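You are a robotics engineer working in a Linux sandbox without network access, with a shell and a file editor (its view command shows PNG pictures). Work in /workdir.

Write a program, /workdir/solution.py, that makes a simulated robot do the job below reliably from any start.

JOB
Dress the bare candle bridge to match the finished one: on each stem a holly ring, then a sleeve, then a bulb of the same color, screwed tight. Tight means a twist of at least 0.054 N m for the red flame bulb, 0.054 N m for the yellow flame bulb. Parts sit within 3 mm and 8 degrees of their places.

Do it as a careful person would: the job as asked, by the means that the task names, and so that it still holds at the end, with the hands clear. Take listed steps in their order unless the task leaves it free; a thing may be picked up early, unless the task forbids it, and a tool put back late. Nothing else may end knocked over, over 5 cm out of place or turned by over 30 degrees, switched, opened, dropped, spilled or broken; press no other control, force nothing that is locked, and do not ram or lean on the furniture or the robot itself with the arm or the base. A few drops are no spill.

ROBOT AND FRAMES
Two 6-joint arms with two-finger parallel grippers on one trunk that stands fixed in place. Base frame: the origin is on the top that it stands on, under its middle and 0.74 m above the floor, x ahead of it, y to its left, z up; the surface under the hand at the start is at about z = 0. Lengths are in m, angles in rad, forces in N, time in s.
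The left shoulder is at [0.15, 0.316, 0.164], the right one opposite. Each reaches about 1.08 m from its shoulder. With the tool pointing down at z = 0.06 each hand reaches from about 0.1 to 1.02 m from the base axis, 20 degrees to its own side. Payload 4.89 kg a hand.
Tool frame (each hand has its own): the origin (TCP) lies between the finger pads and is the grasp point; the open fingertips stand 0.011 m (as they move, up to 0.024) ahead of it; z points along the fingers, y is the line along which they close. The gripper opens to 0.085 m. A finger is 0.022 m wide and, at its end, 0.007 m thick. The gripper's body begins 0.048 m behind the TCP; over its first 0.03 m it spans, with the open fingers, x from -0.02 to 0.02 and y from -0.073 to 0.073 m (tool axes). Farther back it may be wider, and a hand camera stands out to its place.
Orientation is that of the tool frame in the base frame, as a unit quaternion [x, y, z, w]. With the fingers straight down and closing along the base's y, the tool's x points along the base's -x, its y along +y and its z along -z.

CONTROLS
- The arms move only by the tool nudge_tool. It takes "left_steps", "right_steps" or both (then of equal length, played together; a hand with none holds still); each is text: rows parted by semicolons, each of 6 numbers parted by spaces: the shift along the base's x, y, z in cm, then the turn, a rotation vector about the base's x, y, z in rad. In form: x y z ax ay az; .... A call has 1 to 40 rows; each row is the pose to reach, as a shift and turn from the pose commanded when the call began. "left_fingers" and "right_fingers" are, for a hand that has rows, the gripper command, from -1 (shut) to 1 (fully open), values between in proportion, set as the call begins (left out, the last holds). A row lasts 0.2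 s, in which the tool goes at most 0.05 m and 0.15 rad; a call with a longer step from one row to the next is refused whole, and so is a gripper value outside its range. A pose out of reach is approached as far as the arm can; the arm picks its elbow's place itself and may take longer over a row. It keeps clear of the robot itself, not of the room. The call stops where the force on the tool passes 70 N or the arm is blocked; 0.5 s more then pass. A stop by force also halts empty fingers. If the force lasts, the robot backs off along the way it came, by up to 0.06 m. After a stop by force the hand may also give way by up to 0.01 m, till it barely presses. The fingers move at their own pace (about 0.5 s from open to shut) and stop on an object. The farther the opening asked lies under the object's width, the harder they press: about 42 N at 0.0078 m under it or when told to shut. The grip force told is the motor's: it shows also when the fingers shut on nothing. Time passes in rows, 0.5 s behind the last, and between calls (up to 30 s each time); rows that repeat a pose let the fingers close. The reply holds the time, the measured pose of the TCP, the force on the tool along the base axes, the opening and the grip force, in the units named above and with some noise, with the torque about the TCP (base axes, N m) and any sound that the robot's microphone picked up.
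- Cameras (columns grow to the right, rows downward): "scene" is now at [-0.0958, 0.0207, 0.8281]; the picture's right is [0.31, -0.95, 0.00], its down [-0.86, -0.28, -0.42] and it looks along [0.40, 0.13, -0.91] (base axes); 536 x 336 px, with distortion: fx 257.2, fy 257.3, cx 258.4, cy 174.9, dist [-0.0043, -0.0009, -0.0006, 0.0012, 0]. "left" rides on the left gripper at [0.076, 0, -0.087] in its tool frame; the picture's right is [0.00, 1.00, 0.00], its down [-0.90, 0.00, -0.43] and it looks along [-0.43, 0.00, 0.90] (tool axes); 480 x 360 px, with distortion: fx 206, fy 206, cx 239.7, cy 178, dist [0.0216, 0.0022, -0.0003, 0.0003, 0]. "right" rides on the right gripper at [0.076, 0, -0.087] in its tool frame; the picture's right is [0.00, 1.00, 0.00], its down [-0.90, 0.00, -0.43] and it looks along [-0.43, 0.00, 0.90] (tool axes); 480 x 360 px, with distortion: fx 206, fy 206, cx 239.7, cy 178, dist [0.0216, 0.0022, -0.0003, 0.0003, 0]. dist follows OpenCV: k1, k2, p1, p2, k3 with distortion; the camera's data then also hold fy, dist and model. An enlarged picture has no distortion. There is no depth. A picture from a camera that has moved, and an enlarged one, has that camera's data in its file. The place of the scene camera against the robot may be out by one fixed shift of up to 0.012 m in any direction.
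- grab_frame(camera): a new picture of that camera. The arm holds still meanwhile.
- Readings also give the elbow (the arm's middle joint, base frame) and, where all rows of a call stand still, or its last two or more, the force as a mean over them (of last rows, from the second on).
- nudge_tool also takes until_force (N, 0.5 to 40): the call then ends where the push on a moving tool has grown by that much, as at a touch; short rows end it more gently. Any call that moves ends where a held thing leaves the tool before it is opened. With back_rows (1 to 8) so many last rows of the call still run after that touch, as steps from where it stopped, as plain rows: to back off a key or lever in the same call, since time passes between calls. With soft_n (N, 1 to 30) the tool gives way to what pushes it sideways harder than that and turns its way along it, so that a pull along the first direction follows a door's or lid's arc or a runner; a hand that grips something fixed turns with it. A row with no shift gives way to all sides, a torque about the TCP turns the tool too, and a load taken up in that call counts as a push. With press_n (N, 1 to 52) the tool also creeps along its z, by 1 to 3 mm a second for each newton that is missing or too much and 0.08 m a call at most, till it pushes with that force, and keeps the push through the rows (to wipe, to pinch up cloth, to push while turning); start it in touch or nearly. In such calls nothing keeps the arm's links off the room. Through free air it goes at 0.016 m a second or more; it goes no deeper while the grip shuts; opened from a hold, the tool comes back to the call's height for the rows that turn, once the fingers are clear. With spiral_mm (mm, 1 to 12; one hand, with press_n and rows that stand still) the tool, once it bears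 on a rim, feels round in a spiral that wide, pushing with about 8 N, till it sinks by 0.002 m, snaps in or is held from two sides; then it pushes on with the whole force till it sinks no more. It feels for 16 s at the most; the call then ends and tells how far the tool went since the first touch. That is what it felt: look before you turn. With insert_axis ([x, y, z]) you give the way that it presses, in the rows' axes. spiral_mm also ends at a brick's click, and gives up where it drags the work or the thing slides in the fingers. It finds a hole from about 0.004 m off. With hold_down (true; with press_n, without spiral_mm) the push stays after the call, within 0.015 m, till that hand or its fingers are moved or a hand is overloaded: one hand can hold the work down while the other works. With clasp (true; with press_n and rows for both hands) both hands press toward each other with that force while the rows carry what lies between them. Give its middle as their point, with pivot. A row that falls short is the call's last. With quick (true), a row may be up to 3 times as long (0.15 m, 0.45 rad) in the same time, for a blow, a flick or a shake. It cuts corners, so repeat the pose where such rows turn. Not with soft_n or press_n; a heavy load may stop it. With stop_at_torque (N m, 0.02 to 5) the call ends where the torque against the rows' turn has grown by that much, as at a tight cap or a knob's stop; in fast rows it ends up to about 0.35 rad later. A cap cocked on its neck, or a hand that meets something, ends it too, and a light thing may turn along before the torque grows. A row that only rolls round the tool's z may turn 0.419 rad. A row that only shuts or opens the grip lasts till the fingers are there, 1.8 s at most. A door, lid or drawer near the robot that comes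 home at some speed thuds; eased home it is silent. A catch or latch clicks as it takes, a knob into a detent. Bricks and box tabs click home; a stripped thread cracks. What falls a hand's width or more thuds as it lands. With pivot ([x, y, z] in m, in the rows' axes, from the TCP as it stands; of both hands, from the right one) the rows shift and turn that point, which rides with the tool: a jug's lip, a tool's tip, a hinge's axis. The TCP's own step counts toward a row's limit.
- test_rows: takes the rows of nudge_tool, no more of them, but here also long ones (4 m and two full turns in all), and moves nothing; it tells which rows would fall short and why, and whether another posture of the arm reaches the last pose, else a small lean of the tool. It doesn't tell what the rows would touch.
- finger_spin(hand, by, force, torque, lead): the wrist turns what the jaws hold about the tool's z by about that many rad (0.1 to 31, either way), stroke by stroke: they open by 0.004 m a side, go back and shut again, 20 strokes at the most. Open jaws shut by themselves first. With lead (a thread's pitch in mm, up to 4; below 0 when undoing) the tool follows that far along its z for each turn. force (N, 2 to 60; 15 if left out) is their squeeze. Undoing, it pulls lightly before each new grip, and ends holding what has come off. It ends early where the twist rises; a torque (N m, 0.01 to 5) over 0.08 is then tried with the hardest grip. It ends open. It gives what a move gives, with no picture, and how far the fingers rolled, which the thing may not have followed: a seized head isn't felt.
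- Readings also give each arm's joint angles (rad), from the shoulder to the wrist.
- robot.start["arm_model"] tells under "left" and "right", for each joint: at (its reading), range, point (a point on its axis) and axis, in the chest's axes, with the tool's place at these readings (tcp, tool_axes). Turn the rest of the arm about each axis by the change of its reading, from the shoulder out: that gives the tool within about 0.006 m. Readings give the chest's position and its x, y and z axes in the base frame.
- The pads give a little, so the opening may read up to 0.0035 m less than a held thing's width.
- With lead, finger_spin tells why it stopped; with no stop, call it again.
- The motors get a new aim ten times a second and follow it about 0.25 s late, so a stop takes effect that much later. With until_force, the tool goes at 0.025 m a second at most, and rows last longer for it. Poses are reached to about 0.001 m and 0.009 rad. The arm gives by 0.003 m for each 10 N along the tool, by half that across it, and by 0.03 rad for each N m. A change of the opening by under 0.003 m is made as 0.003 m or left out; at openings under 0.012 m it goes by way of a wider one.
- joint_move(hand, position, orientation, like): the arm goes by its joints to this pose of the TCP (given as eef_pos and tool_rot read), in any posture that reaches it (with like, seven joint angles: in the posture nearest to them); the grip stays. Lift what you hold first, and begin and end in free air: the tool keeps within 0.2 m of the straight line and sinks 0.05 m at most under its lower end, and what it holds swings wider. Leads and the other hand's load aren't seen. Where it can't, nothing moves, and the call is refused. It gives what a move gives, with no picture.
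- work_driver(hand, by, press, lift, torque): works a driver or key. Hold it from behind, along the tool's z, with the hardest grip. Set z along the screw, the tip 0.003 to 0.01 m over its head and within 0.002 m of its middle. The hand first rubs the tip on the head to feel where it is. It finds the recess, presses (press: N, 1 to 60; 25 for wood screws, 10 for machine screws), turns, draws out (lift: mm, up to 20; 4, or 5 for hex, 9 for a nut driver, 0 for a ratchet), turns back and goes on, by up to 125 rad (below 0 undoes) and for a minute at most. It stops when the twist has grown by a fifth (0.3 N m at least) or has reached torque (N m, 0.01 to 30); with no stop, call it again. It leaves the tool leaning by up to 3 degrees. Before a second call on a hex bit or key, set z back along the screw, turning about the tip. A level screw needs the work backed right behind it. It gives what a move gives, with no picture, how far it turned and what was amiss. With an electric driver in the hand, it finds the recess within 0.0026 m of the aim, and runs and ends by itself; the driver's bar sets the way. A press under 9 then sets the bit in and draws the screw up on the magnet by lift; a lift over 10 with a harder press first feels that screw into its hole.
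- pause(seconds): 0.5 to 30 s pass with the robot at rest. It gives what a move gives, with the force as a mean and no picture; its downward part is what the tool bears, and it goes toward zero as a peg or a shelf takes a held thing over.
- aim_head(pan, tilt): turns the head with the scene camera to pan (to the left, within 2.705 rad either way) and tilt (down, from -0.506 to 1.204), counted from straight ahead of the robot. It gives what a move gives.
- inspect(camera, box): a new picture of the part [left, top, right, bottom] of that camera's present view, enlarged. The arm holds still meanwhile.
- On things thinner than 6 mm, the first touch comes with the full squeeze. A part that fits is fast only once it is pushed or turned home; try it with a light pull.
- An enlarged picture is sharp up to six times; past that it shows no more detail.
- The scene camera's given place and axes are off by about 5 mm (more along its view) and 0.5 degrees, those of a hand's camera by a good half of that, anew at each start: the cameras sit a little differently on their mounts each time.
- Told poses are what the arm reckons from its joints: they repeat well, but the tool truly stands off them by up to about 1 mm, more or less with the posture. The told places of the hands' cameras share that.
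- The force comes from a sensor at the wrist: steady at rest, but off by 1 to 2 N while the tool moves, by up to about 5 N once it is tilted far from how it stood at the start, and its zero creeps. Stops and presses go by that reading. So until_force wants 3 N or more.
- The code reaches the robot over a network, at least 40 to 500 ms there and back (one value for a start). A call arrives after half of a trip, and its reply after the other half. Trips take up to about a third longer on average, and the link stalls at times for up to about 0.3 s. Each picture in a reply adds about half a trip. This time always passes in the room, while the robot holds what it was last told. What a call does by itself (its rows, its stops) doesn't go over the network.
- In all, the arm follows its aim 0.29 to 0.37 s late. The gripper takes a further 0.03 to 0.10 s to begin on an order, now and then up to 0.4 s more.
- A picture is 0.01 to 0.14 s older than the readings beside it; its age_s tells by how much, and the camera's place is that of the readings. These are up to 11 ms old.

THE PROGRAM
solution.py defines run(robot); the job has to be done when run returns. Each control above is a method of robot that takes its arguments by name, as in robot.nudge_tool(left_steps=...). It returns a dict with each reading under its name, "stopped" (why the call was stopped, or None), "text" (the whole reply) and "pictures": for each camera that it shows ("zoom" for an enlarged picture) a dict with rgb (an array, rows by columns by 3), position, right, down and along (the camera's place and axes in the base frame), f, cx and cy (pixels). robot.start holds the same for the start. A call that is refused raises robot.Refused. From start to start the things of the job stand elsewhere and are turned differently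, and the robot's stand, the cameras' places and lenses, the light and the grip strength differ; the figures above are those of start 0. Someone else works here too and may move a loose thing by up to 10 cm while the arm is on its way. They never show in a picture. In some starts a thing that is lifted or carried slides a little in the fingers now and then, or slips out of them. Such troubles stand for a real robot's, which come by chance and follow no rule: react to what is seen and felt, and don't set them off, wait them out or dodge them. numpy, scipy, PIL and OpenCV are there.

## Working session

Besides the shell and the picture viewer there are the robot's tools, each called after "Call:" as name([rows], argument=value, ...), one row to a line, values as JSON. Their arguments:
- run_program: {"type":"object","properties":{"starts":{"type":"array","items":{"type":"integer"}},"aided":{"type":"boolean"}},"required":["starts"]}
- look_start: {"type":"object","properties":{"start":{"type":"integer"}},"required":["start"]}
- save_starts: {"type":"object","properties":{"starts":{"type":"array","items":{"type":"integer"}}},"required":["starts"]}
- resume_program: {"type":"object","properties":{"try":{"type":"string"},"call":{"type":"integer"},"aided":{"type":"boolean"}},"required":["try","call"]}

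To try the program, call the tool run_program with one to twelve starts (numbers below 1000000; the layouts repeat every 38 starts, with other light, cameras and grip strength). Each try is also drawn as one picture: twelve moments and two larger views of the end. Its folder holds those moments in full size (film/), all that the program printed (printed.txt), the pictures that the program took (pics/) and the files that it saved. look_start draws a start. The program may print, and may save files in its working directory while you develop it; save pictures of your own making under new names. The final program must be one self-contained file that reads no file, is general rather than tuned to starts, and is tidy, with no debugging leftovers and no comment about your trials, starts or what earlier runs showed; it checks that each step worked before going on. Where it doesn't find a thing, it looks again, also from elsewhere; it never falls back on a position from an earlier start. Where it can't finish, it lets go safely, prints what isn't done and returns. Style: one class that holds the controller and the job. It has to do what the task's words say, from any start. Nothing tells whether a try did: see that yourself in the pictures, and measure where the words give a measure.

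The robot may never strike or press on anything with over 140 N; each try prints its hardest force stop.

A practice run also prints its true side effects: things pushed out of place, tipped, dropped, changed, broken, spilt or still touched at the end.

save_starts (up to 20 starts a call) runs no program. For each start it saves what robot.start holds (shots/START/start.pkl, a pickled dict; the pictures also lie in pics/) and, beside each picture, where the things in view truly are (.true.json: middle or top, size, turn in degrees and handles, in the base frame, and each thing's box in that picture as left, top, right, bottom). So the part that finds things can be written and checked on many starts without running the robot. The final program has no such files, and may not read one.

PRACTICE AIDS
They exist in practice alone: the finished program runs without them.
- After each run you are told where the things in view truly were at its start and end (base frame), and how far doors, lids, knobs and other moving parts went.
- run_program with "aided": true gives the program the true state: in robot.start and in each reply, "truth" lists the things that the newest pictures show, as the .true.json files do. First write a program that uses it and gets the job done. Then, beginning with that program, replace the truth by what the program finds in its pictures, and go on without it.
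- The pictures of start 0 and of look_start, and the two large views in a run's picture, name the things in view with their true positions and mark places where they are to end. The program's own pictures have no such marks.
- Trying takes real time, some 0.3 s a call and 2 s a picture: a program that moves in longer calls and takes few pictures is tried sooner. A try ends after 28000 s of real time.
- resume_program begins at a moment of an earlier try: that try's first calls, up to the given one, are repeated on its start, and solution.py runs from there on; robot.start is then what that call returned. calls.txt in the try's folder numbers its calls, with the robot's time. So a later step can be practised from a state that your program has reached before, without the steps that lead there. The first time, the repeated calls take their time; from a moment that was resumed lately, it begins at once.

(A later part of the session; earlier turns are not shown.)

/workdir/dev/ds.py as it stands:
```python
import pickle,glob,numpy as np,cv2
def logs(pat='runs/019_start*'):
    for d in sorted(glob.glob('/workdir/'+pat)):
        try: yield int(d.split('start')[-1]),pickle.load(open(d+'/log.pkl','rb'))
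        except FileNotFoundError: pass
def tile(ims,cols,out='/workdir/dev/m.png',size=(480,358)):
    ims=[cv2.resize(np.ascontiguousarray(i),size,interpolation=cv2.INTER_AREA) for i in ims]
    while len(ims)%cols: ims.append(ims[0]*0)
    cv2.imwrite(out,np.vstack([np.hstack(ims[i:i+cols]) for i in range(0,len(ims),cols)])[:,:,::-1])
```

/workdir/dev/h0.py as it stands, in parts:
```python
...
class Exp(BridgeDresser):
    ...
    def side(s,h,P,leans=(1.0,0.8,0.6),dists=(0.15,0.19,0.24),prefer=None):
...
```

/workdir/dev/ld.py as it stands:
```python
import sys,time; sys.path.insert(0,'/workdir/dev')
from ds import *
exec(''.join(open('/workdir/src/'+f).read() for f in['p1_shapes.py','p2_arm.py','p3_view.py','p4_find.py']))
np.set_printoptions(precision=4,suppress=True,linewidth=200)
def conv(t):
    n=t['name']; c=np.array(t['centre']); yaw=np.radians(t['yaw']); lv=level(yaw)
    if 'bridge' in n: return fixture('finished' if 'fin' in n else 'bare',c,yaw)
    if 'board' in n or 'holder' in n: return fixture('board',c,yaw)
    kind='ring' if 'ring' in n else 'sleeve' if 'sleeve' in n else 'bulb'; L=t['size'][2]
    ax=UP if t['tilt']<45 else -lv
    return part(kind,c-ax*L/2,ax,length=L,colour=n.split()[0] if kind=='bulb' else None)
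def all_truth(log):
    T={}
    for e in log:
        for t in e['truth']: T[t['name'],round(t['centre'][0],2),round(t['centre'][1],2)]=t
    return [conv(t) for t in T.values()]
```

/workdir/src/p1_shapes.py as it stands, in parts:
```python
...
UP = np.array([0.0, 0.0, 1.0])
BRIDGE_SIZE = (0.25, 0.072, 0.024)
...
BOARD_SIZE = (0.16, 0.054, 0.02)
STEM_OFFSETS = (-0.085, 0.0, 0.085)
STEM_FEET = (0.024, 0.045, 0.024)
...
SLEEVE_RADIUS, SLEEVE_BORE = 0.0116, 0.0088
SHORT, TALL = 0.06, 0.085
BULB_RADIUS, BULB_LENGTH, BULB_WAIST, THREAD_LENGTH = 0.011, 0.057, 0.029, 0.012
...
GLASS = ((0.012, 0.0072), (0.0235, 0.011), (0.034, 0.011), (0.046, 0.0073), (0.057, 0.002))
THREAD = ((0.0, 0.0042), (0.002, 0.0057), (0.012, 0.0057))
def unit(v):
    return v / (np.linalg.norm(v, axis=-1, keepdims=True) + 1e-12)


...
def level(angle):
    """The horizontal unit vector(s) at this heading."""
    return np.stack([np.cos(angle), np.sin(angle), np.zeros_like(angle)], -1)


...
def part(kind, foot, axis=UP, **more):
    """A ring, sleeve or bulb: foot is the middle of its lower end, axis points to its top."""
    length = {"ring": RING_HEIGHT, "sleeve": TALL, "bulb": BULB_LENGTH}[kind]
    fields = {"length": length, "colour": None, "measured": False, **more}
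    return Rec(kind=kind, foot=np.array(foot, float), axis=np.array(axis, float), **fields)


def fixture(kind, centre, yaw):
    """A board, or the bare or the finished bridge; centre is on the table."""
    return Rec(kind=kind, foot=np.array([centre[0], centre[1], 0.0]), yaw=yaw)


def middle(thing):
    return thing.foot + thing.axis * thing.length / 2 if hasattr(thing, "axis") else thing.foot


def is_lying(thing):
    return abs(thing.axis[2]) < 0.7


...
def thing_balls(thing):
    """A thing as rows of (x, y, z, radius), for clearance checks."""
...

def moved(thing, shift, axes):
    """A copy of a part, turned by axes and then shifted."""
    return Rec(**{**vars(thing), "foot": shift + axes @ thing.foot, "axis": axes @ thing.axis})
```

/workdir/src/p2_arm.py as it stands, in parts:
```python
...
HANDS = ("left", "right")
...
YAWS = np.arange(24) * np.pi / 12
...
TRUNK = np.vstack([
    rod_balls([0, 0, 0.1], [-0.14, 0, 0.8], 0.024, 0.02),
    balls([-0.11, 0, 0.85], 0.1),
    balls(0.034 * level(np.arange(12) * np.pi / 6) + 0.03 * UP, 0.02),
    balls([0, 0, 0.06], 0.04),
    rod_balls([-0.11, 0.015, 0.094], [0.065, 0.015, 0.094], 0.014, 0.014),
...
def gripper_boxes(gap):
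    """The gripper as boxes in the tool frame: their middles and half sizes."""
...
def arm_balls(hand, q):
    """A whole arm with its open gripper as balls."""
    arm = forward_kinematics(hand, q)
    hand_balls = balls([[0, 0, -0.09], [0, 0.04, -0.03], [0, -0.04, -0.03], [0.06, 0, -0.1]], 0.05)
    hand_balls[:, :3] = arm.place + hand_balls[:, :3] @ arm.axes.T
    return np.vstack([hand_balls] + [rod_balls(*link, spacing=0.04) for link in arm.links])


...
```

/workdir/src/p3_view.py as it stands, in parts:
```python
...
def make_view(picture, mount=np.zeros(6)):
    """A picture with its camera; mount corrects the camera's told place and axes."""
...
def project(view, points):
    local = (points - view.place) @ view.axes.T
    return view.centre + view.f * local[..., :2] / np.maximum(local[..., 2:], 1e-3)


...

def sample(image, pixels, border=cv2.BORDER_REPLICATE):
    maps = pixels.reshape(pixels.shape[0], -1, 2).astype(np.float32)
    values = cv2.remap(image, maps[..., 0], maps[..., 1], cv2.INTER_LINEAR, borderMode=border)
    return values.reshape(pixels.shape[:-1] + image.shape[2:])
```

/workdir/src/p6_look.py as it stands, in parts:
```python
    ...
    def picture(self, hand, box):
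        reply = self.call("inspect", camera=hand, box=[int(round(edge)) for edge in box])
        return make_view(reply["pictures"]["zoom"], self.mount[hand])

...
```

View /workdir/dev/m.png

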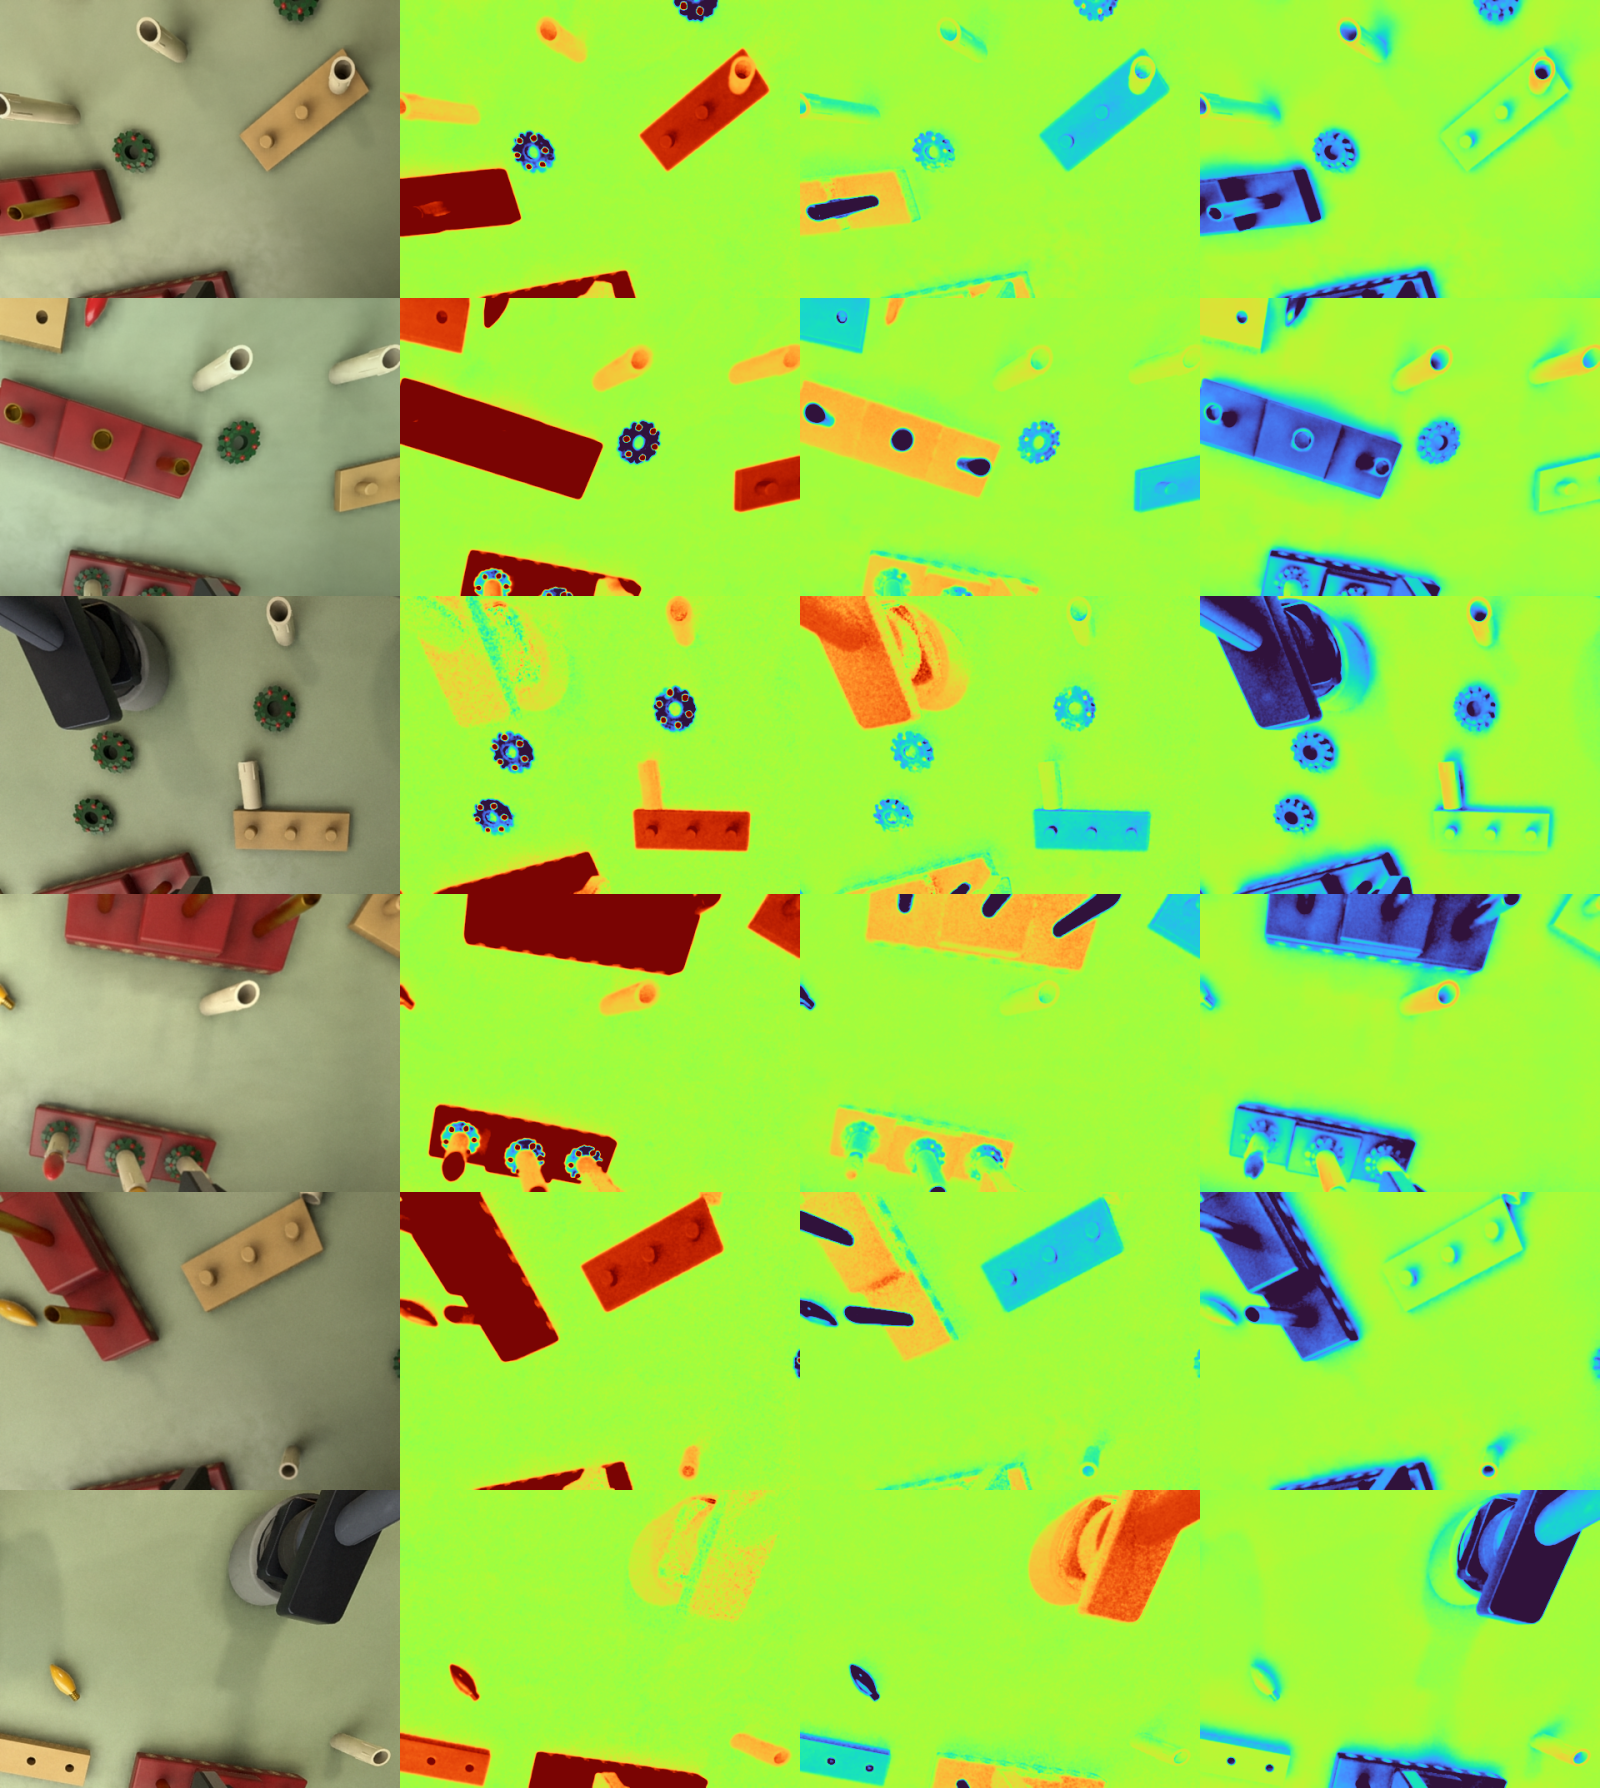

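```bash
cd /workdir; python3 - <<'EOF'
p='/workdir/src/p3_view.py'; s=open(p).read()
a=s.index('def sample')
s=s[:a]+'''def sample(image, pixels, border=cv2.BORDER_REPLICATE):
    flat = pixels.reshape(-1, 2).astype(np.float32)
    maps = np.pad(flat, ((0, -len(flat) % 512), (0, 0))).reshape(-1, 512, 2)
    values = cv2.remap(image, maps, None, cv2.INTER_LINEAR, borderMode=border)
    return values.reshape((-1,) + image.shape[2:])[:len(flat)].reshape(pixels.shape[:-1] + image.shape[2:])


def covered(view, cloud, margin=0.0):
    """Which pixels these balls cover."""
    mask = np.zeros(view.rgb.shape[:2], np.uint8)
    offsets = cloud[:, :3] - view.place
    depths, distances = offsets @ view.axes[2], np.linalg.norm(offsets, axis=1)
    radii = view.f * (cloud[:, 3] + margin) * np.sqrt(distances / np.maximum(depths, 1e-3) ** 3)
    shown = depths > 0.45 * distances
    for (column, row), radius in zip(project(view, cloud[shown, :3]), radii[shown]):
        cv2.circle(mask, (int(column), int(row)), int(radius) + 1, 1, -1)
    return mask > 0


def covered_by_fingers(view, gap):
    mask = np.zeros(view.rgb.shape[:2], np.uint8)
    corners = np.array(np.meshgrid([-1, 1], [-1, 1], [-1, 1])).reshape(3, -1).T
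    for centre, half in list(zip(*gripper_boxes(gap)))[5:]:
        points = view.tool_place + (centre + corners * (half + 0.002)) @ view.tool_axes.T
        cv2.fillConvexPoly(mask, cv2.convexHull(project(view, points).astype(np.int32)), 1)
    return mask > 0


def log_colours(view, blur=0.7):
    """Per pixel: the logarithms of red over green, of blue over green, and of green."""
    logs = np.log(cv2.GaussianBlur(view.rgb.astype(np.float32), (0, 0), blur) + 8)
    return np.dstack([logs[..., 0] - logs[..., 1], logs[..., 2] - logs[..., 1], logs[..., 1]])


def band(values, low, high, soft):
    """1 between low and high, falling to 0 over about soft at either side."""
    return np.clip(np.minimum(values - low, high - values) / soft + 0.5, 0, 1)


def tints(view):
    """How much redder, bluer and lighter each pixel is than the pale green table round it."""
    maps = log_colours(view)
    small = maps[::4, ::4]
    green = (small[..., 0] < 0.04) & (small[..., 1] < -0.03) & (small[..., 1] > -0.6)
    green &= small[..., 2] > np.percentile(small[..., 2], 80) - 0.9
    table = np.median(small[green] if green.any() else small.reshape(-1, 3), axis=0)
    for tolerance in ([0.06, 0.2, 0.7], [0.03, 0.07, 0.35]):
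        weight = np.all(np.abs(small - table) < tolerance, axis=-1).astype(np.float32)
        total = cv2.GaussianBlur(weight, (0, 0), 9)[..., None] + 0.01
        table = (cv2.GaussianBlur(small * weight[..., None], (0, 0), 9) + 0.01 * table) / total
    return (maps - cv2.resize(table, maps.shape[1::-1])).transpose(2, 0, 1)


def add_layers(view, hidden=False):
    """Gives the view one map for each material, and the pixels that can be trusted."""
    red, blue, light = tints(view)
    wood = band(red, 0.17, 0.48, 0.04) * band(blue, -0.48, -0.06, 0.06)
    lacquer = band(red, 0.45, 9, 0.15) * band(blue, -0.35, 9, 0.15)
    gold = band(red, 0.1, 9, 0.05) * band(blue, -9, -0.45, 0.15)
    view.layers = {
        "ground": np.maximum(band(red, -0.06, 0.06, 0.03) * band(blue, -0.14, 0.14, 0.05), wood),
        "cream": band(red, 0.05, 0.2, 0.03) * band(blue, -0.22, 0.22, 0.05) * (1 - wood),
        "holly": band(red, -9, -0.07, 0.06) * band(light, -9, -0.2, 0.1),
        "wood": wood, "lacquer": lacquer, "gold": gold, "light": light,
        "glass": np.minimum(lacquer + gold, 1),
    }
    view.shown = np.ones_like(red) * ~np.asarray(hidden)
    return view


'''
open(p,'w').write(s)
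EOF
cat > src/p4_find.py <<'EOF'
# ---------------------------------------------------------------- finding things in wide pictures

TABLE_LOW, TABLE_HIGH = np.array([-0.12, -0.6]), np.array([0.72, 0.6])


def circle(radius, height, count=12):
    return radius * level(np.arange(count) * 2 * np.pi / count) + height * UP


def rectangle(half_length, half_width, height):
    along = np.linspace(-1, 1, max(4, int(half_length / 0.012))) * (half_length - 0.003)
    points = [(x, s * half_width) for s in (1, -1) for x in along]
    points += [(s * half_length, y * half_width) for s in (1, -1) for y in (-0.5, 0, 0.5)]
    return np.column_stack([points, np.full(len(points), height)])


def placed(points, poses):
    """Points of a model at each of the poses (x, y, yaw)."""
    along, across = (level(poses[:, 2:3] + angle) for angle in (0, np.pi / 2))
    feet = (poses * [1, 1, 0])[:, None]
    return feet + points[:, :1] * along + points[:, 1:2] * across + points[:, 2:] * UP


def evidence(views, layer, points):
    """The mean of a layer over each row of points; it fades where few of them are in sight."""
    total = 0
    for view in views:
        image = np.dstack([view.layers[layer] * view.shown, view.shown]).astype(np.float32)
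        total = total + sample(image, project(view, points), cv2.BORDER_CONSTANT)
    value, seen = np.moveaxis(total / np.maximum(total[..., 1:], 1), -1, 0).mean(-1)
    return value / np.maximum(seen, 0.75)


def contrast(views, layer, inside, outside):
    """A score for poses: the layer fills the inside, and the table lies round it."""
    def score(poses):
        near, far = placed(inside, poses), placed(outside, poses)
        ground = np.minimum(1, evidence(views, "ground", far) / 0.35)
        return (evidence(views, layer, near) - evidence(views, layer, far)) * ground
    return score


def seeds(views, layer, points, spacing, yaws=(0.0,)):
    """Poses on a grid over the table at which these points show much of the layer."""
    x, y = np.mgrid[TABLE_LOW[0]:TABLE_HIGH[0]:spacing, TABLE_LOW[1]:TABLE_HIGH[1]:spacing]
    grid = np.column_stack([x.ravel(), y.ravel(), np.zeros(x.size)])
    grid = grid[evidence(views, layer, placed(points, grid)) > 0.45]
    return (grid[:, None] + np.outer(yaws, UP)).reshape(-1, 3)


def best_poses(score, poses, steps, least, apart):
    """The local bests of a score, refined from these poses, as (score, pose)."""
    found = []
    values = score(poses) if len(poses) else np.zeros(0)
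    neighbours = np.array(np.meshgrid(*[[0, -1, 1]] * 3)).reshape(3, -1).T * steps
    while values.max(initial=0) > 0.7 * least:
        pose = poses[values.argmax()]
        values[np.linalg.norm((poses - pose)[:, :2], axis=1) < apart] = 0
        for scale in (1, 0.5, 0.5, 0.25, 0.25):
            trials = score(pose + scale * neighbours)
            pose = pose + scale * neighbours[trials.argmax()]
        if trials.max() > least:
            found.append((float(trials.max()), pose))
    return found


def distinct(things, apart):
    """Of things that lie close together, only the one with the best score."""
    kept = []
    for thing in sorted(things, key=lambda t: -t.score):
        if all(np.linalg.norm((middle(thing) - middle(k))[:2]) > apart for k in kept):
            kept.append(thing)
    return kept


def find_fixtures(views):
    """Bridges and boards; a bridge with holly round its stems is taken for the finished one."""
    found = []
    for kind, layer, size, height in (("bare", "lacquer", BRIDGE_SIZE, 0.014),
                                      ("board", "wood", BOARD_SIZE, 0.008)):
        inside, outside = (
            np.vstack([rectangle(size[0] / 2 + d, size[1] / 2 + d, height) for d in offsets])
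            for offsets in ((-0.002, -0.007), (0.005, 0.012)))
        poses = seeds(views, layer, circle(0.55 * size[1], height, 8) * [0.8, 0.8, 1], 0.012, YAWS[:12])
        score = contrast(views, layer, inside, outside)
        for value, pose in best_poses(score, poses, [0.006, 0.006, 0.1], 0.55, 0.05):
            thing = fixture(kind, pose[:2], pose[2], score=value)
            rings = np.vstack([circle(0.02, z + 0.01) + [x, 0, 0] for x, z in zip(STEM_OFFSETS, STEM_FEET)])
            if kind == "bare" and evidence(views, "holly", placed(rings, pose[None]))[0] > 0.1:
                thing.kind = "finished"
            found.append(thing)
    return distinct(found, 0.05)


def find_rings(view):
    inside = np.vstack([circle(radius, 0.01) for radius in (0.012, 0.021)])
    outside = np.vstack([circle(0.031, 0.006, 16), circle(0.002, 0.008, 4)])
    score = contrast([view], "holly", inside, outside)
    poses = seeds([view], "holly", inside[::3], 0.007)
    return [part("ring", [*pose[:2], 0], score=value)
            for value, pose in best_poses(score, poses, [0.004, 0.004, 0], 0.45, 0.03)]


def find_bulbs(view):
    along = np.linspace(0.003, 0.051, 9)
    radius = np.interp(along, *np.transpose(THREAD[:2] + GLASS[1:]))
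    inside, outside = (
        np.array([(x - BULB_LENGTH / 2, s * r, BULB_RADIUS) for s in (1, -1) for x, r in zip(along, radii)])
        for radii in (radius - 0.0025, radius + 0.004))
    outside = np.vstack([outside, [(s * 0.034, y, BULB_RADIUS) for s in (1, -1) for y in (-0.003, 0, 0.003)]])
    poses = seeds([view], "glass", circle(0.004, BULB_RADIUS, 4), 0.005, YAWS)
    found = []
    for value, pose in best_poses(contrast([view], "glass", inside, outside), poses, [0.003, 0.003, 0.13], 0.6, 0.02):
        glass = placed(inside[np.abs(inside[:, 0]) < 0.012], pose[None])
        red = evidence([view], "lacquer", glass)[0] > evidence([view], "gold", glass)[0]
        foot = [*pose[:2], BULB_RADIUS] - BULB_LENGTH / 2 * level(pose[2])
        found.append(part("bulb", foot, level(pose[2]), colour="red" if red else "yellow", score=value))
    return found


def find_standing_sleeves(view):
    """Cream columns with a dark hole on top."""
    found = []
    for length in (SHORT, TALL):
        heights = np.linspace(0.006, length - 0.004, 6)
        rim, hole = circle(0.0102, length), circle(0.0045, length, 6)
        inside = np.vstack([[(0, y, z) for y in (-0.007, 0.007) for z in heights], rim])
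        outside = np.array([(0, y, z) for y in (-0.018, 0.018) for z in heights] + [
            (s * 0.018, y, z) for s, z in ((1, length), (-1, 0)) for y in (-0.005, 0, 0.005)])
        column = contrast([view], "cream", inside, outside)

        def score(poses):
            away = poses[:, :2] - view.place[:2]
            poses = np.column_stack([poses[:, :2], np.arctan2(away[:, 1], away[:, 0])])
            depth = evidence([view], "light", placed(rim, poses)) - evidence([view], "light", placed(hole, poses))
            return np.minimum(column(poses), 0.4 + depth) * np.clip(depth / 0.2, 0, 1) + 0.1 * np.tanh(depth)

        poses = seeds([view], "cream", inside[::3], 0.004)
        found += [part("sleeve", [*pose[:2], 0], length=length, score=value)
                  for value, pose in best_poses(score, poses, [0.002, 0.002, 0], 0.6, 0.02)]
    return distinct(found, 0.03)


def find_lying_sleeves(view):
    found = []
    poses = seeds([view], "cream", circle(0.008, SLEEVE_RADIUS, 6), 0.006, YAWS[:12])
    for length in (SHORT, TALL):
        inside, outside = (rectangle(length / 2 + d, SLEEVE_RADIUS + d, SLEEVE_RADIUS) for d in (-0.004, 0.006))
        score = contrast([view], "cream", inside, outside)
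        for value, pose in best_poses(score, poses, [0.003, 0.003, 0.13], 0.65, 0.025):
            foot = [*pose[:2], SLEEVE_RADIUS] - length / 2 * level(pose[2])
            found.append(part("sleeve", foot, level(pose[2]), length=length, score=value))
    return distinct(found, 0.022)


def find_parts(view):
    """All loose parts in one view; each gets a score that favours a view from straight above."""
    found = find_rings(view) + find_bulbs(view) + find_standing_sleeves(view)
    rest = Rec(**vars(view))
    if found:
        rest.shown = view.shown * ~covered(view, np.vstack([thing_balls(t) for t in found]), 0.002)
    found += find_lying_sleeves(rest)
    for thing in found:
        thing.score *= unit(view.place - middle(thing))[2]
    return found


EOF
python3 - <<'EOF'
p='/workdir/src/p1_shapes.py'; s=open(p).read()
s=s.replace('def fixture(kind, centre, yaw):','def fixture(kind, centre, yaw, **more):').replace('0.0]), yaw=yaw)','0.0]), yaw=yaw, **more)')
s=s.replace('''def moved(''','''def outline_balls(thing):
    """A thing as balls that also cover its sides, for what it hides in a picture."""
    cloud = thing_balls(thing)
    low = cloud[cloud[:, 2] < 0.05]
    return np.vstack([cloud] + [low * [1, 1, share, 1] for share in (0.15, 0.55)])


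def moved(''')
open(p,'w').write(s)
EOF
cat >> dev/ld.py <<'EOF'
def view_of(e):
    v=make_view(e['pic']); cloud=np.vstack([TRUNK]+[arm_balls(h,e['q'][h])[4 if h==e['hand'] else 0:] for h in HANDS])
    return add_layers(v,covered(v,cloud,0.004)|covered_by_fingers(v,e['gap'][e['hand']]))
def show(v,things):
    im=(v.rgb*(0.4+0.6*v.shown[...,None])).astype('u1')
    for t in things:
        cs,_=cv2.findContours(covered(v,outline_balls(t)).astype('u1'),cv2.RETR_EXTERNAL,cv2.CHAIN_APPROX_SIMPLE); cv2.drawContours(im,cs,-1,(0,255,255),1)
        p=project(v,middle(t)); cv2.putText(im,'%s %.2f'%(t.kind[:4],t.score),(int(np.clip(p[0],-999,999)),int(np.clip(p[1],-999,999))),0,0.45,(0,0,255),1)
    return im
EOF
cat > dev/t9.py <<'EOF'
exec(open('/workdir/dev/ld.py').read())
pat=sys.argv[1] if len(sys.argv)>1 else 'runs/019_start*'
sc={}; bad=[]
for s,log in logs(pat):
    t0=time.time(); T=all_truth(log); V=[view_of(e) for e in log]; S=[v for v,e in zip(V,log) if e['tag']=='survey']
    F=find_fixtures(S); t1=time.time(); out=[]
    for t in T:
        if hasattr(t,'axis'): continue
        m=[f for f in F if f.kind==t.kind and np.linalg.norm(f.foot-t.foot)<0.03]
        out.append('%s %s'%(t.kind,'MISSED' if not m else '%.2f %.0fmm %.0fdeg'%(m[0].score,1000*np.linalg.norm(m[0].foot-t.foot),np.degrees((m[0].yaw-t.yaw+np.pi/2)%np.pi-np.pi/2))))
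    print(s,len(F),out)
    seen={}
    for i,(v,e) in enumerate(zip(V,log)):
        if e['tag'] not in('survey','local'): continue
        B=[f for f in F if f.kind!='board']
        if B: v.shown=v.shown*~covered(v,np.vstack([outline_balls(f) for f in B]),0.003)
        P=find_parts(v); flag=False
        for p in P:
            m=[t for t in T if t.kind==p.kind and np.linalg.norm((middle(t)-middle(p))[:2])<0.015 and is_lying(t)==is_lying(p) and t.colour==p.colour]
            if not m: print('   FALSE',i,p.kind,is_lying(p),middle(p),p.length,round(p.score,2)); flag=True
            else:
                seen.setdefault(id(m[0]),[]).append(e['tag']); sc.setdefault((p.kind,is_lying(p)),[]).append(p.score/unit(v.place-middle(p))[2])
                if abs(m[0].length-p.length)>0.005: print('   length',i,is_lying(p),p.length)
        for t in T:
            if hasattr(t,'axis') and sample(v.shown,project(v,thing_balls(t)[:,:3])[None],cv2.BORDER_CONSTANT).min()>0.9 and not any(p.kind==t.kind and np.linalg.norm((middle(t)-middle(p))[:2])<0.015 for p in P):
                print('   miss',i,t.kind,is_lying(t),middle(t),project(v,middle(t)).round()); flag=True
        if flag: bad.append(show(v,P+F))
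    for t in T:
        if hasattr(t,'axis') and 'survey' not in seen.get(id(t),[]): print('   NEVER',t.kind,middle(t))
print('time',t1-t0,time.time()-t1)
for k,x in sc.items(): print(k,len(x),np.percentile(x,[0,5,25,50,100]))
if bad: tile(bad[:16],4)
EOF
python3 dev/t9.py
```

```text
1 3 ['bare 0.81 2mm -0deg', 'board 0.97 4mm 1deg', 'finished MISSED', 'board 0.87 6mm 1deg']
   FALSE 0 bulb True [ 0.5815 -0.085   0.011 ] 0.057 0.48
   FALSE 0 bulb True [0.5815 0.06   0.011 ] 0.057 0.54
   FALSE 1 bulb True [0.5827 0.0658 0.011 ] 0.057 0.59
   FALSE 1 sleeve True [0.714  0.5895 0.0116] 0.085 0.4
   FALSE 4 bulb True [ 0.595  -0.0657  0.011 ] 0.057 0.54
   FALSE 5 bulb True [ 0.607  -0.1472  0.011 ] 0.057 0.54
   FALSE 7 sleeve True [0.1373 0.228  0.0116] 0.06 0.59
   FALSE 10 sleeve True [0.333  0.3585 0.0116] 0.085 0.72
   FALSE 12 sleeve True [0.3    0.354  0.0116] 0.06 0.52
12 3 ['bare 0.82 3mm -0deg', 'board 0.91 2mm 0deg', 'finished MISSED', 'board 0.77 3mm 0deg']
   FALSE 0 bulb True [ 0.5808 -0.0537  0.011 ] 0.057 0.46
   length 1 False 0.06
   FALSE 3 sleeve True [0.3825 0.4238 0.0116] 0.06 0.72
   FALSE 4 bulb True [ 0.6015 -0.0942  0.011 ] 0.057 0.62
   FALSE 4 bulb True [ 0.582  -0.0792  0.011 ] 0.057 0.61
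   FALSE 5 bulb True [ 0.6037 -0.0935  0.011 ] 0.057 0.59
   FALSE 5 bulb True [0.58   0.0793 0.011 ] 0.057 0.52
   FALSE 5 bulb True [ 0.5815 -0.075   0.011 ] 0.057 0.54
   FALSE 5 bulb True [0.5773 0.0518 0.011 ] 0.057 0.47
   FALSE 6 sleeve True [ 0.2985 -0.2805  0.0116] 0.085 0.66
19 5 ['bare 0.91 2mm -1deg', 'finished 0.71 3mm 0deg', 'board 0.98 3mm 0deg', 'board 0.83 3mm 0deg']
   FALSE 0 sleeve True [0.654  0.126  0.0116] 0.06 0.64
   FALSE 0 sleeve True [ 0.6323 -0.1725  0.0116] 0.06 0.45
   FALSE 0 sleeve True [0.6338 0.2445 0.0116] 0.06 0.59
   FALSE 0 sleeve True [0.6315 0.2685 0.0116] 0.06 0.57
   FALSE 1 sleeve True [0.654  0.1433 0.0116] 0.06 0.64
   FALSE 1 sleeve True [0.6315 0.2663 0.0116] 0.06 0.64
   FALSE 1 sleeve True [0.6375 0.1725 0.0116] 0.085 0.62
   FALSE 1 sleeve True [0.6345 0.243  0.0116] 0.06 0.58
   FALSE 2 bulb True [-0.0122 -0.123   0.011 ] 0.057 0.5
   FALSE 4 sleeve True [ 0.531  -0.5572  0.0116] 0.085 0.58
   FALSE 4 sleeve True [ 0.519  -0.5258  0.0116] 0.06 0.55
   FALSE 4 sleeve True [ 0.6255 -0.135   0.0116] 0.085 0.59
   FALSE 4 sleeve True [ 0.6405 -0.2647  0.0116] 0.085 0.58
   FALSE 4 sleeve True [ 0.6285 -0.159   0.0116] 0.06 0.57
   FALSE 5 sleeve True [ 0.639  -0.2505  0.0116] 0.085 0.65
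   FALSE 5 sleeve True [ 0.6248 -0.1305  0.0116] 0.06 0.62
   FALSE 5 sleeve True [ 0.6285 -0.1552  0.0116] 0.06 0.61
   FALSE 7 sleeve False [0.203  0.1505 0.0425] 0.085 0.56
   FALSE 8 sleeve True [ 0.1792 -0.183   0.0116] 0.085 0.6
   FALSE 10 sleeve True [0.222  0.186  0.0116] 0.06 0.5
2 4 ['bare 0.90 2mm 0deg', 'board 0.96 2mm 0deg', 'finished 0.62 5mm 0deg', 'board 0.85 3mm 2deg']
   length 0 False 0.085
   FALSE 2 bulb True [ 0.2463 -0.284   0.011 ] 0.057 0.36
   FALSE 6 sleeve True [ 0.303  -0.294   0.0116] 0.085 0.65
   FALSE 7 ring False [0.262 0.168 0.006] 0.012 0.53
   FALSE 7 bulb True [ 0.2505 -0.282   0.011 ] 0.057 0.62
22 4 ['bare 0.94 6mm -1deg', 'board 0.91 2mm -1deg', 'finished MISSED', 'board 0.74 4mm -1deg']
   FALSE 0 bulb True [ 0.577  -0.0855  0.011 ] 0.057 0.51
   length 0 False 0.085
   length 1 False 0.085
   FALSE 1 sleeve True [0.6082 0.5737 0.0116] 0.085 0.45
   FALSE 4 bulb True [ 0.5835 -0.175   0.011 ] 0.057 0.61
   FALSE 5 bulb True [ 0.5907 -0.05    0.011 ] 0.057 0.63
   FALSE 5 bulb True [ 0.5835 -0.1742  0.011 ] 0.057 0.61
   FALSE 6 sleeve True [ 0.3285 -0.3855  0.0116] 0.085 0.63
   FALSE 6 sleeve True [ 0.3285 -0.2977  0.0116] 0.085 0.59
   FALSE 8 sleeve True [ 0.336  -0.0637  0.0116] 0.085 0.74
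   FALSE 10 sleeve False [ 0.3245 -0.0655  0.03  ] 0.06 0.55
23 3 ['bare 0.88 1mm -1deg', 'finished MISSED', 'board 0.95 3mm -1deg', 'board 0.89 2mm 0deg']
   FALSE 0 bulb True [ 0.54  -0.16   0.011] 0.057 0.51
   FALSE 0 bulb True [ 0.5685 -0.112   0.011 ] 0.057 0.5
   FALSE 0 bulb True [ 0.56   -0.0937  0.011 ] 0.057 0.51
   FALSE 0 bulb True [0.497 0.135 0.011] 0.057 0.58
   FALSE 0 bulb True [0.5415 0.062  0.011 ] 0.057 0.58
   FALSE 0 bulb True [ 0.5405 -0.1725  0.011 ] 0.057 0.48
   FALSE 0 sleeve False [ 0.5235 -0.0145  0.0425] 0.085 0.59
   FALSE 0 sleeve True [0.333  0.279  0.0116] 0.06 0.91
   FALSE 0 sleeve True [0.5295 0.087  0.0116] 0.06 0.69
   FALSE 0 sleeve True [ 0.5378 -0.1147  0.0116] 0.06 0.54
   FALSE 0 sleeve True [0.5175 0.1095 0.0116] 0.085 0.64
   FALSE 0 sleeve True [ 0.6908 -0.0525  0.0116] 0.06 0.46
   FALSE 1 bulb True [0.4857 0.1242 0.011 ] 0.057 0.65
   FALSE 1 sleeve False [0.2985 0.3025 0.03  ] 0.06 0.55
   FALSE 1 sleeve True [0.336  0.282  0.0116] 0.06 0.95
   miss 1 sleeve True [0.32  0.289 0.011] [202.  80.]
   FALSE 2 sleeve True [0.3337 0.2767 0.0116] 0.06 0.83
   FALSE 4 bulb True [ 0.5165 -0.0977  0.011 ] 0.057 0.59
   FALSE 4 sleeve True [ 0.672  -0.4575  0.0116] 0.06 0.48
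   FALSE 5 bulb True [0.5423 0.2487 0.011 ] 0.057 0.41
   FALSE 5 bulb True [0.53  0.212 0.011] 0.057 0.43
   FALSE 5 bulb True [0.5558 0.1543 0.011 ] 0.057 0.44
   FALSE 5 bulb True [ 0.5173 -0.0977  0.011 ] 0.057 0.58
   FALSE 5 bulb True [0.56  0.175 0.011] 0.057 0.45
   FALSE 5 sleeve False [0.515  0.1355 0.03  ] 0.06 0.53
   FALSE 5 sleeve True [ 0.5115 -0.0735  0.0116] 0.085 0.73
   FALSE 5 sleeve True [0.5302 0.1117 0.0116] 0.06 0.57
   FALSE 5 sleeve True [ 0.5242 -0.0495  0.0116] 0.06 0.66
   FALSE 5 sleeve True [0.522  0.0698 0.0116] 0.06 0.55
   FALSE 8 sleeve True [0.2933 0.3038 0.0116] 0.085 0.64
   FALSE 10 bulb True [ 0.48   -0.0692  0.011 ] 0.057 0.51
   FALSE 12 bulb True [0.4792 0.052  0.011 ] 0.057 0.49
   FALSE 12 bulb True [0.4785 0.1165 0.011 ] 0.057 0.49
   FALSE 12 sleeve True [0.33   0.276  0.0116] 0.06 0.88
   miss 12 sleeve True [0.32  0.289 0.011] [399.  32.]
29 3 ['bare 0.84 2mm 0deg', 'board 0.97 4mm -1deg', 'finished MISSED', 'board 0.92 6mm 0deg']
   FALSE 0 sleeve True [ 0.5708 -0.09    0.0116] 0.06 0.66
   FALSE 1 sleeve True [0.579  0.4868 0.0116] 0.085 0.51
   FALSE 3 sleeve True [0.1837 0.0863 0.0116] 0.06 0.63
   FALSE 4 bulb True [ 0.6108 -0.22    0.011 ] 0.057 0.64
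   FALSE 4 sleeve False [ 0.5825 -0.114   0.0425] 0.085 0.66
   FALSE 4 sleeve True [ 0.582  -0.2227  0.0116] 0.06 0.75
   FALSE 4 sleeve True [ 0.7088 -0.594   0.0116] 0.085 0.49
   FALSE 4 sleeve True [ 0.7088 -0.5445  0.0116] 0.06 0.43
   FALSE 4 sleeve True [ 0.5543 -0.2235  0.0116] 0.085 0.62
   FALSE 5 bulb True [ 0.61  -0.22   0.011] 0.057 0.66
   FALSE 5 bulb True [ 0.5508 -0.0093  0.011 ] 0.057 0.56
   FALSE 5 sleeve False [ 0.5835 -0.1145  0.0425] 0.085 0.66
   FALSE 5 sleeve True [ 0.5737 -0.225   0.0116] 0.085 0.71
   FALSE 10 bulb True [ 0.5485 -0.245   0.011 ] 0.057 0.68
   FALSE 10 bulb True [ 0.5307 -0.1427  0.011 ] 0.057 0.55
   FALSE 10 bulb True [ 0.5285 -0.1242  0.011 ] 0.057 0.53
   FALSE 12 bulb True [ 0.5393 -0.2427  0.011 ] 0.057 0.44
   FALSE 12 bulb True [ 0.5823 -0.245   0.011 ] 0.057 0.4
33 4 ['bare 0.86 3mm -1deg', 'board 0.90 3mm 0deg', 'finished 0.64 3mm 0deg', 'board 0.90 3mm 0deg']
   FALSE 0 sleeve True [ 0.6998 -0.1897  0.0116] 0.085 0.43
   FALSE 0 sleeve True [0.678  0.006  0.0116] 0.06 0.5
   FALSE 1 sleeve True [0.5528 0.5355 0.0116] 0.06 0.55
   length 2 False 0.085
   length 3 False 0.085
   FALSE 3 sleeve False [0.2655 0.292  0.0425] 0.085 0.55
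   miss 3 sleeve True [0.293 0.302 0.011] [213. 300.]
   FALSE 7 sleeve False [0.216  0.1645 0.0425] 0.085 0.57
   FALSE 12 sleeve True [ 0.6705 -0.2017  0.0116] 0.06 0.51
35 3 ['bare 0.75 1mm -0deg', 'board 0.97 1mm -2deg', 'finished MISSED', 'board 0.98 3mm 0deg']
   miss 0 sleeve True [0.408 0.148 0.012] [316. 167.]
   length 2 False 0.085
   FALSE 4 bulb True [ 0.585 -0.072  0.011] 0.057 0.6
   FALSE 4 bulb True [ 0.6    -0.0915  0.011 ] 0.057 0.62
   FALSE 5 bulb True [0.5808 0.0838 0.011 ] 0.057 0.54
   FALSE 5 bulb True [ 0.5857 -0.0735  0.011 ] 0.057 0.56
   FALSE 5 bulb True [ 0.6008 -0.0922  0.011 ] 0.057 0.61
   FALSE 5 sleeve True [0.414  0.174  0.0116] 0.06 0.54
   FALSE 5 sleeve True [0.399  0.132  0.0116] 0.06 0.57
   miss 5 sleeve True [0.408 0.148 0.012] [421. 226.]
   FALSE 7 sleeve False [0.192  0.166  0.0425] 0.085 0.65
   FALSE 8 bulb True [0.585  0.0843 0.011 ] 0.057 0.51
   FALSE 8 bulb True [0.5915 0.1057 0.011 ] 0.057 0.47
   FALSE 8 sleeve False [ 0.38  -0.023  0.03 ] 0.06 0.47
   FALSE 10 bulb True [0.6058 0.145  0.011 ] 0.057 0.54
   FALSE 10 bulb True [0.5907 0.1315 0.011 ] 0.057 0.56
   length 10 True 0.06
   FALSE 12 bulb True [ 0.5942 -0.0965  0.011 ] 0.057 0.48
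   FALSE 12 sleeve False [0.396 0.121 0.03 ] 0.06 0.51
   miss 12 sleeve True [0.408 0.148 0.012] [455. 166.]
4 4 ['bare 0.70 6mm -0deg', 'board 0.96 6mm -0deg', 'finished 0.59 4mm 0deg', 'board 0.82 4mm 1deg']
   FALSE 7 sleeve True [0.234  0.264  0.0116] 0.06 0.55
   FALSE 7 sleeve True [0.2258 0.2873 0.0116] 0.06 0.4
   FALSE 12 bulb True [ 0.3285 -0.128   0.011 ] 0.057 0.56
7 3 ['bare 0.81 4mm -0deg', 'board 1.00 2mm 0deg', 'finished MISSED', 'board 0.94 5mm 0deg']
   FALSE 0 bulb True [ 0.5843 -0.0882  0.011 ] 0.057 0.46
   FALSE 4 bulb True [ 0.582 -0.072  0.011] 0.057 0.6
   FALSE 4 bulb True [ 0.6027 -0.0907  0.011 ] 0.057 0.6
   FALSE 5 bulb True [ 0.6035 -0.0907  0.011 ] 0.057 0.59
   FALSE 5 bulb True [0.5793 0.0865 0.011 ] 0.057 0.53
   FALSE 5 bulb True [ 0.5902 -0.0822  0.011 ] 0.057 0.53
   FALSE 5 sleeve True [0.3832 0.1665 0.0116] 0.085 0.66
9 4 ['bare 0.89 1mm 0deg', 'board 0.98 1mm -1deg', 'finished 0.67 1mm 0deg', 'board 0.95 3mm 1deg']
   FALSE 0 sleeve False [0.3085 0.243  0.0425] 0.085 0.62
   FALSE 1 sleeve False [0.297  0.2415 0.03  ] 0.06 0.61
   FALSE 1 sleeve True [0.5768 0.492  0.0116] 0.085 0.53
   FALSE 3 sleeve True [0.345  0.582  0.0116] 0.06 0.48
   FALSE 4 sleeve True [ 0.7103 -0.5843  0.0116] 0.085 0.54
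   FALSE 4 sleeve True [ 0.7065 -0.5475  0.0116] 0.06 0.42
   FALSE 7 sleeve True [0.108  0.222  0.0116] 0.06 0.44
   FALSE 14 sleeve False [0.294  0.2505 0.03  ] 0.06 0.62
time 0.5137159824371338 2.4388065338134766
('ring', np.False_) 122 [0.582  0.7093 0.85   0.8738 1.    ]
('bulb', np.True_) 128 [0.6041 0.6395 0.881  0.9357 1.    ]
('sleeve', np.False_) 81 [0.7651 0.8688 1.0363 1.0727 1.0969]
('sleeve', np.True_) 23 [0.6667 0.6908 0.8723 0.9972 1.    ]
```

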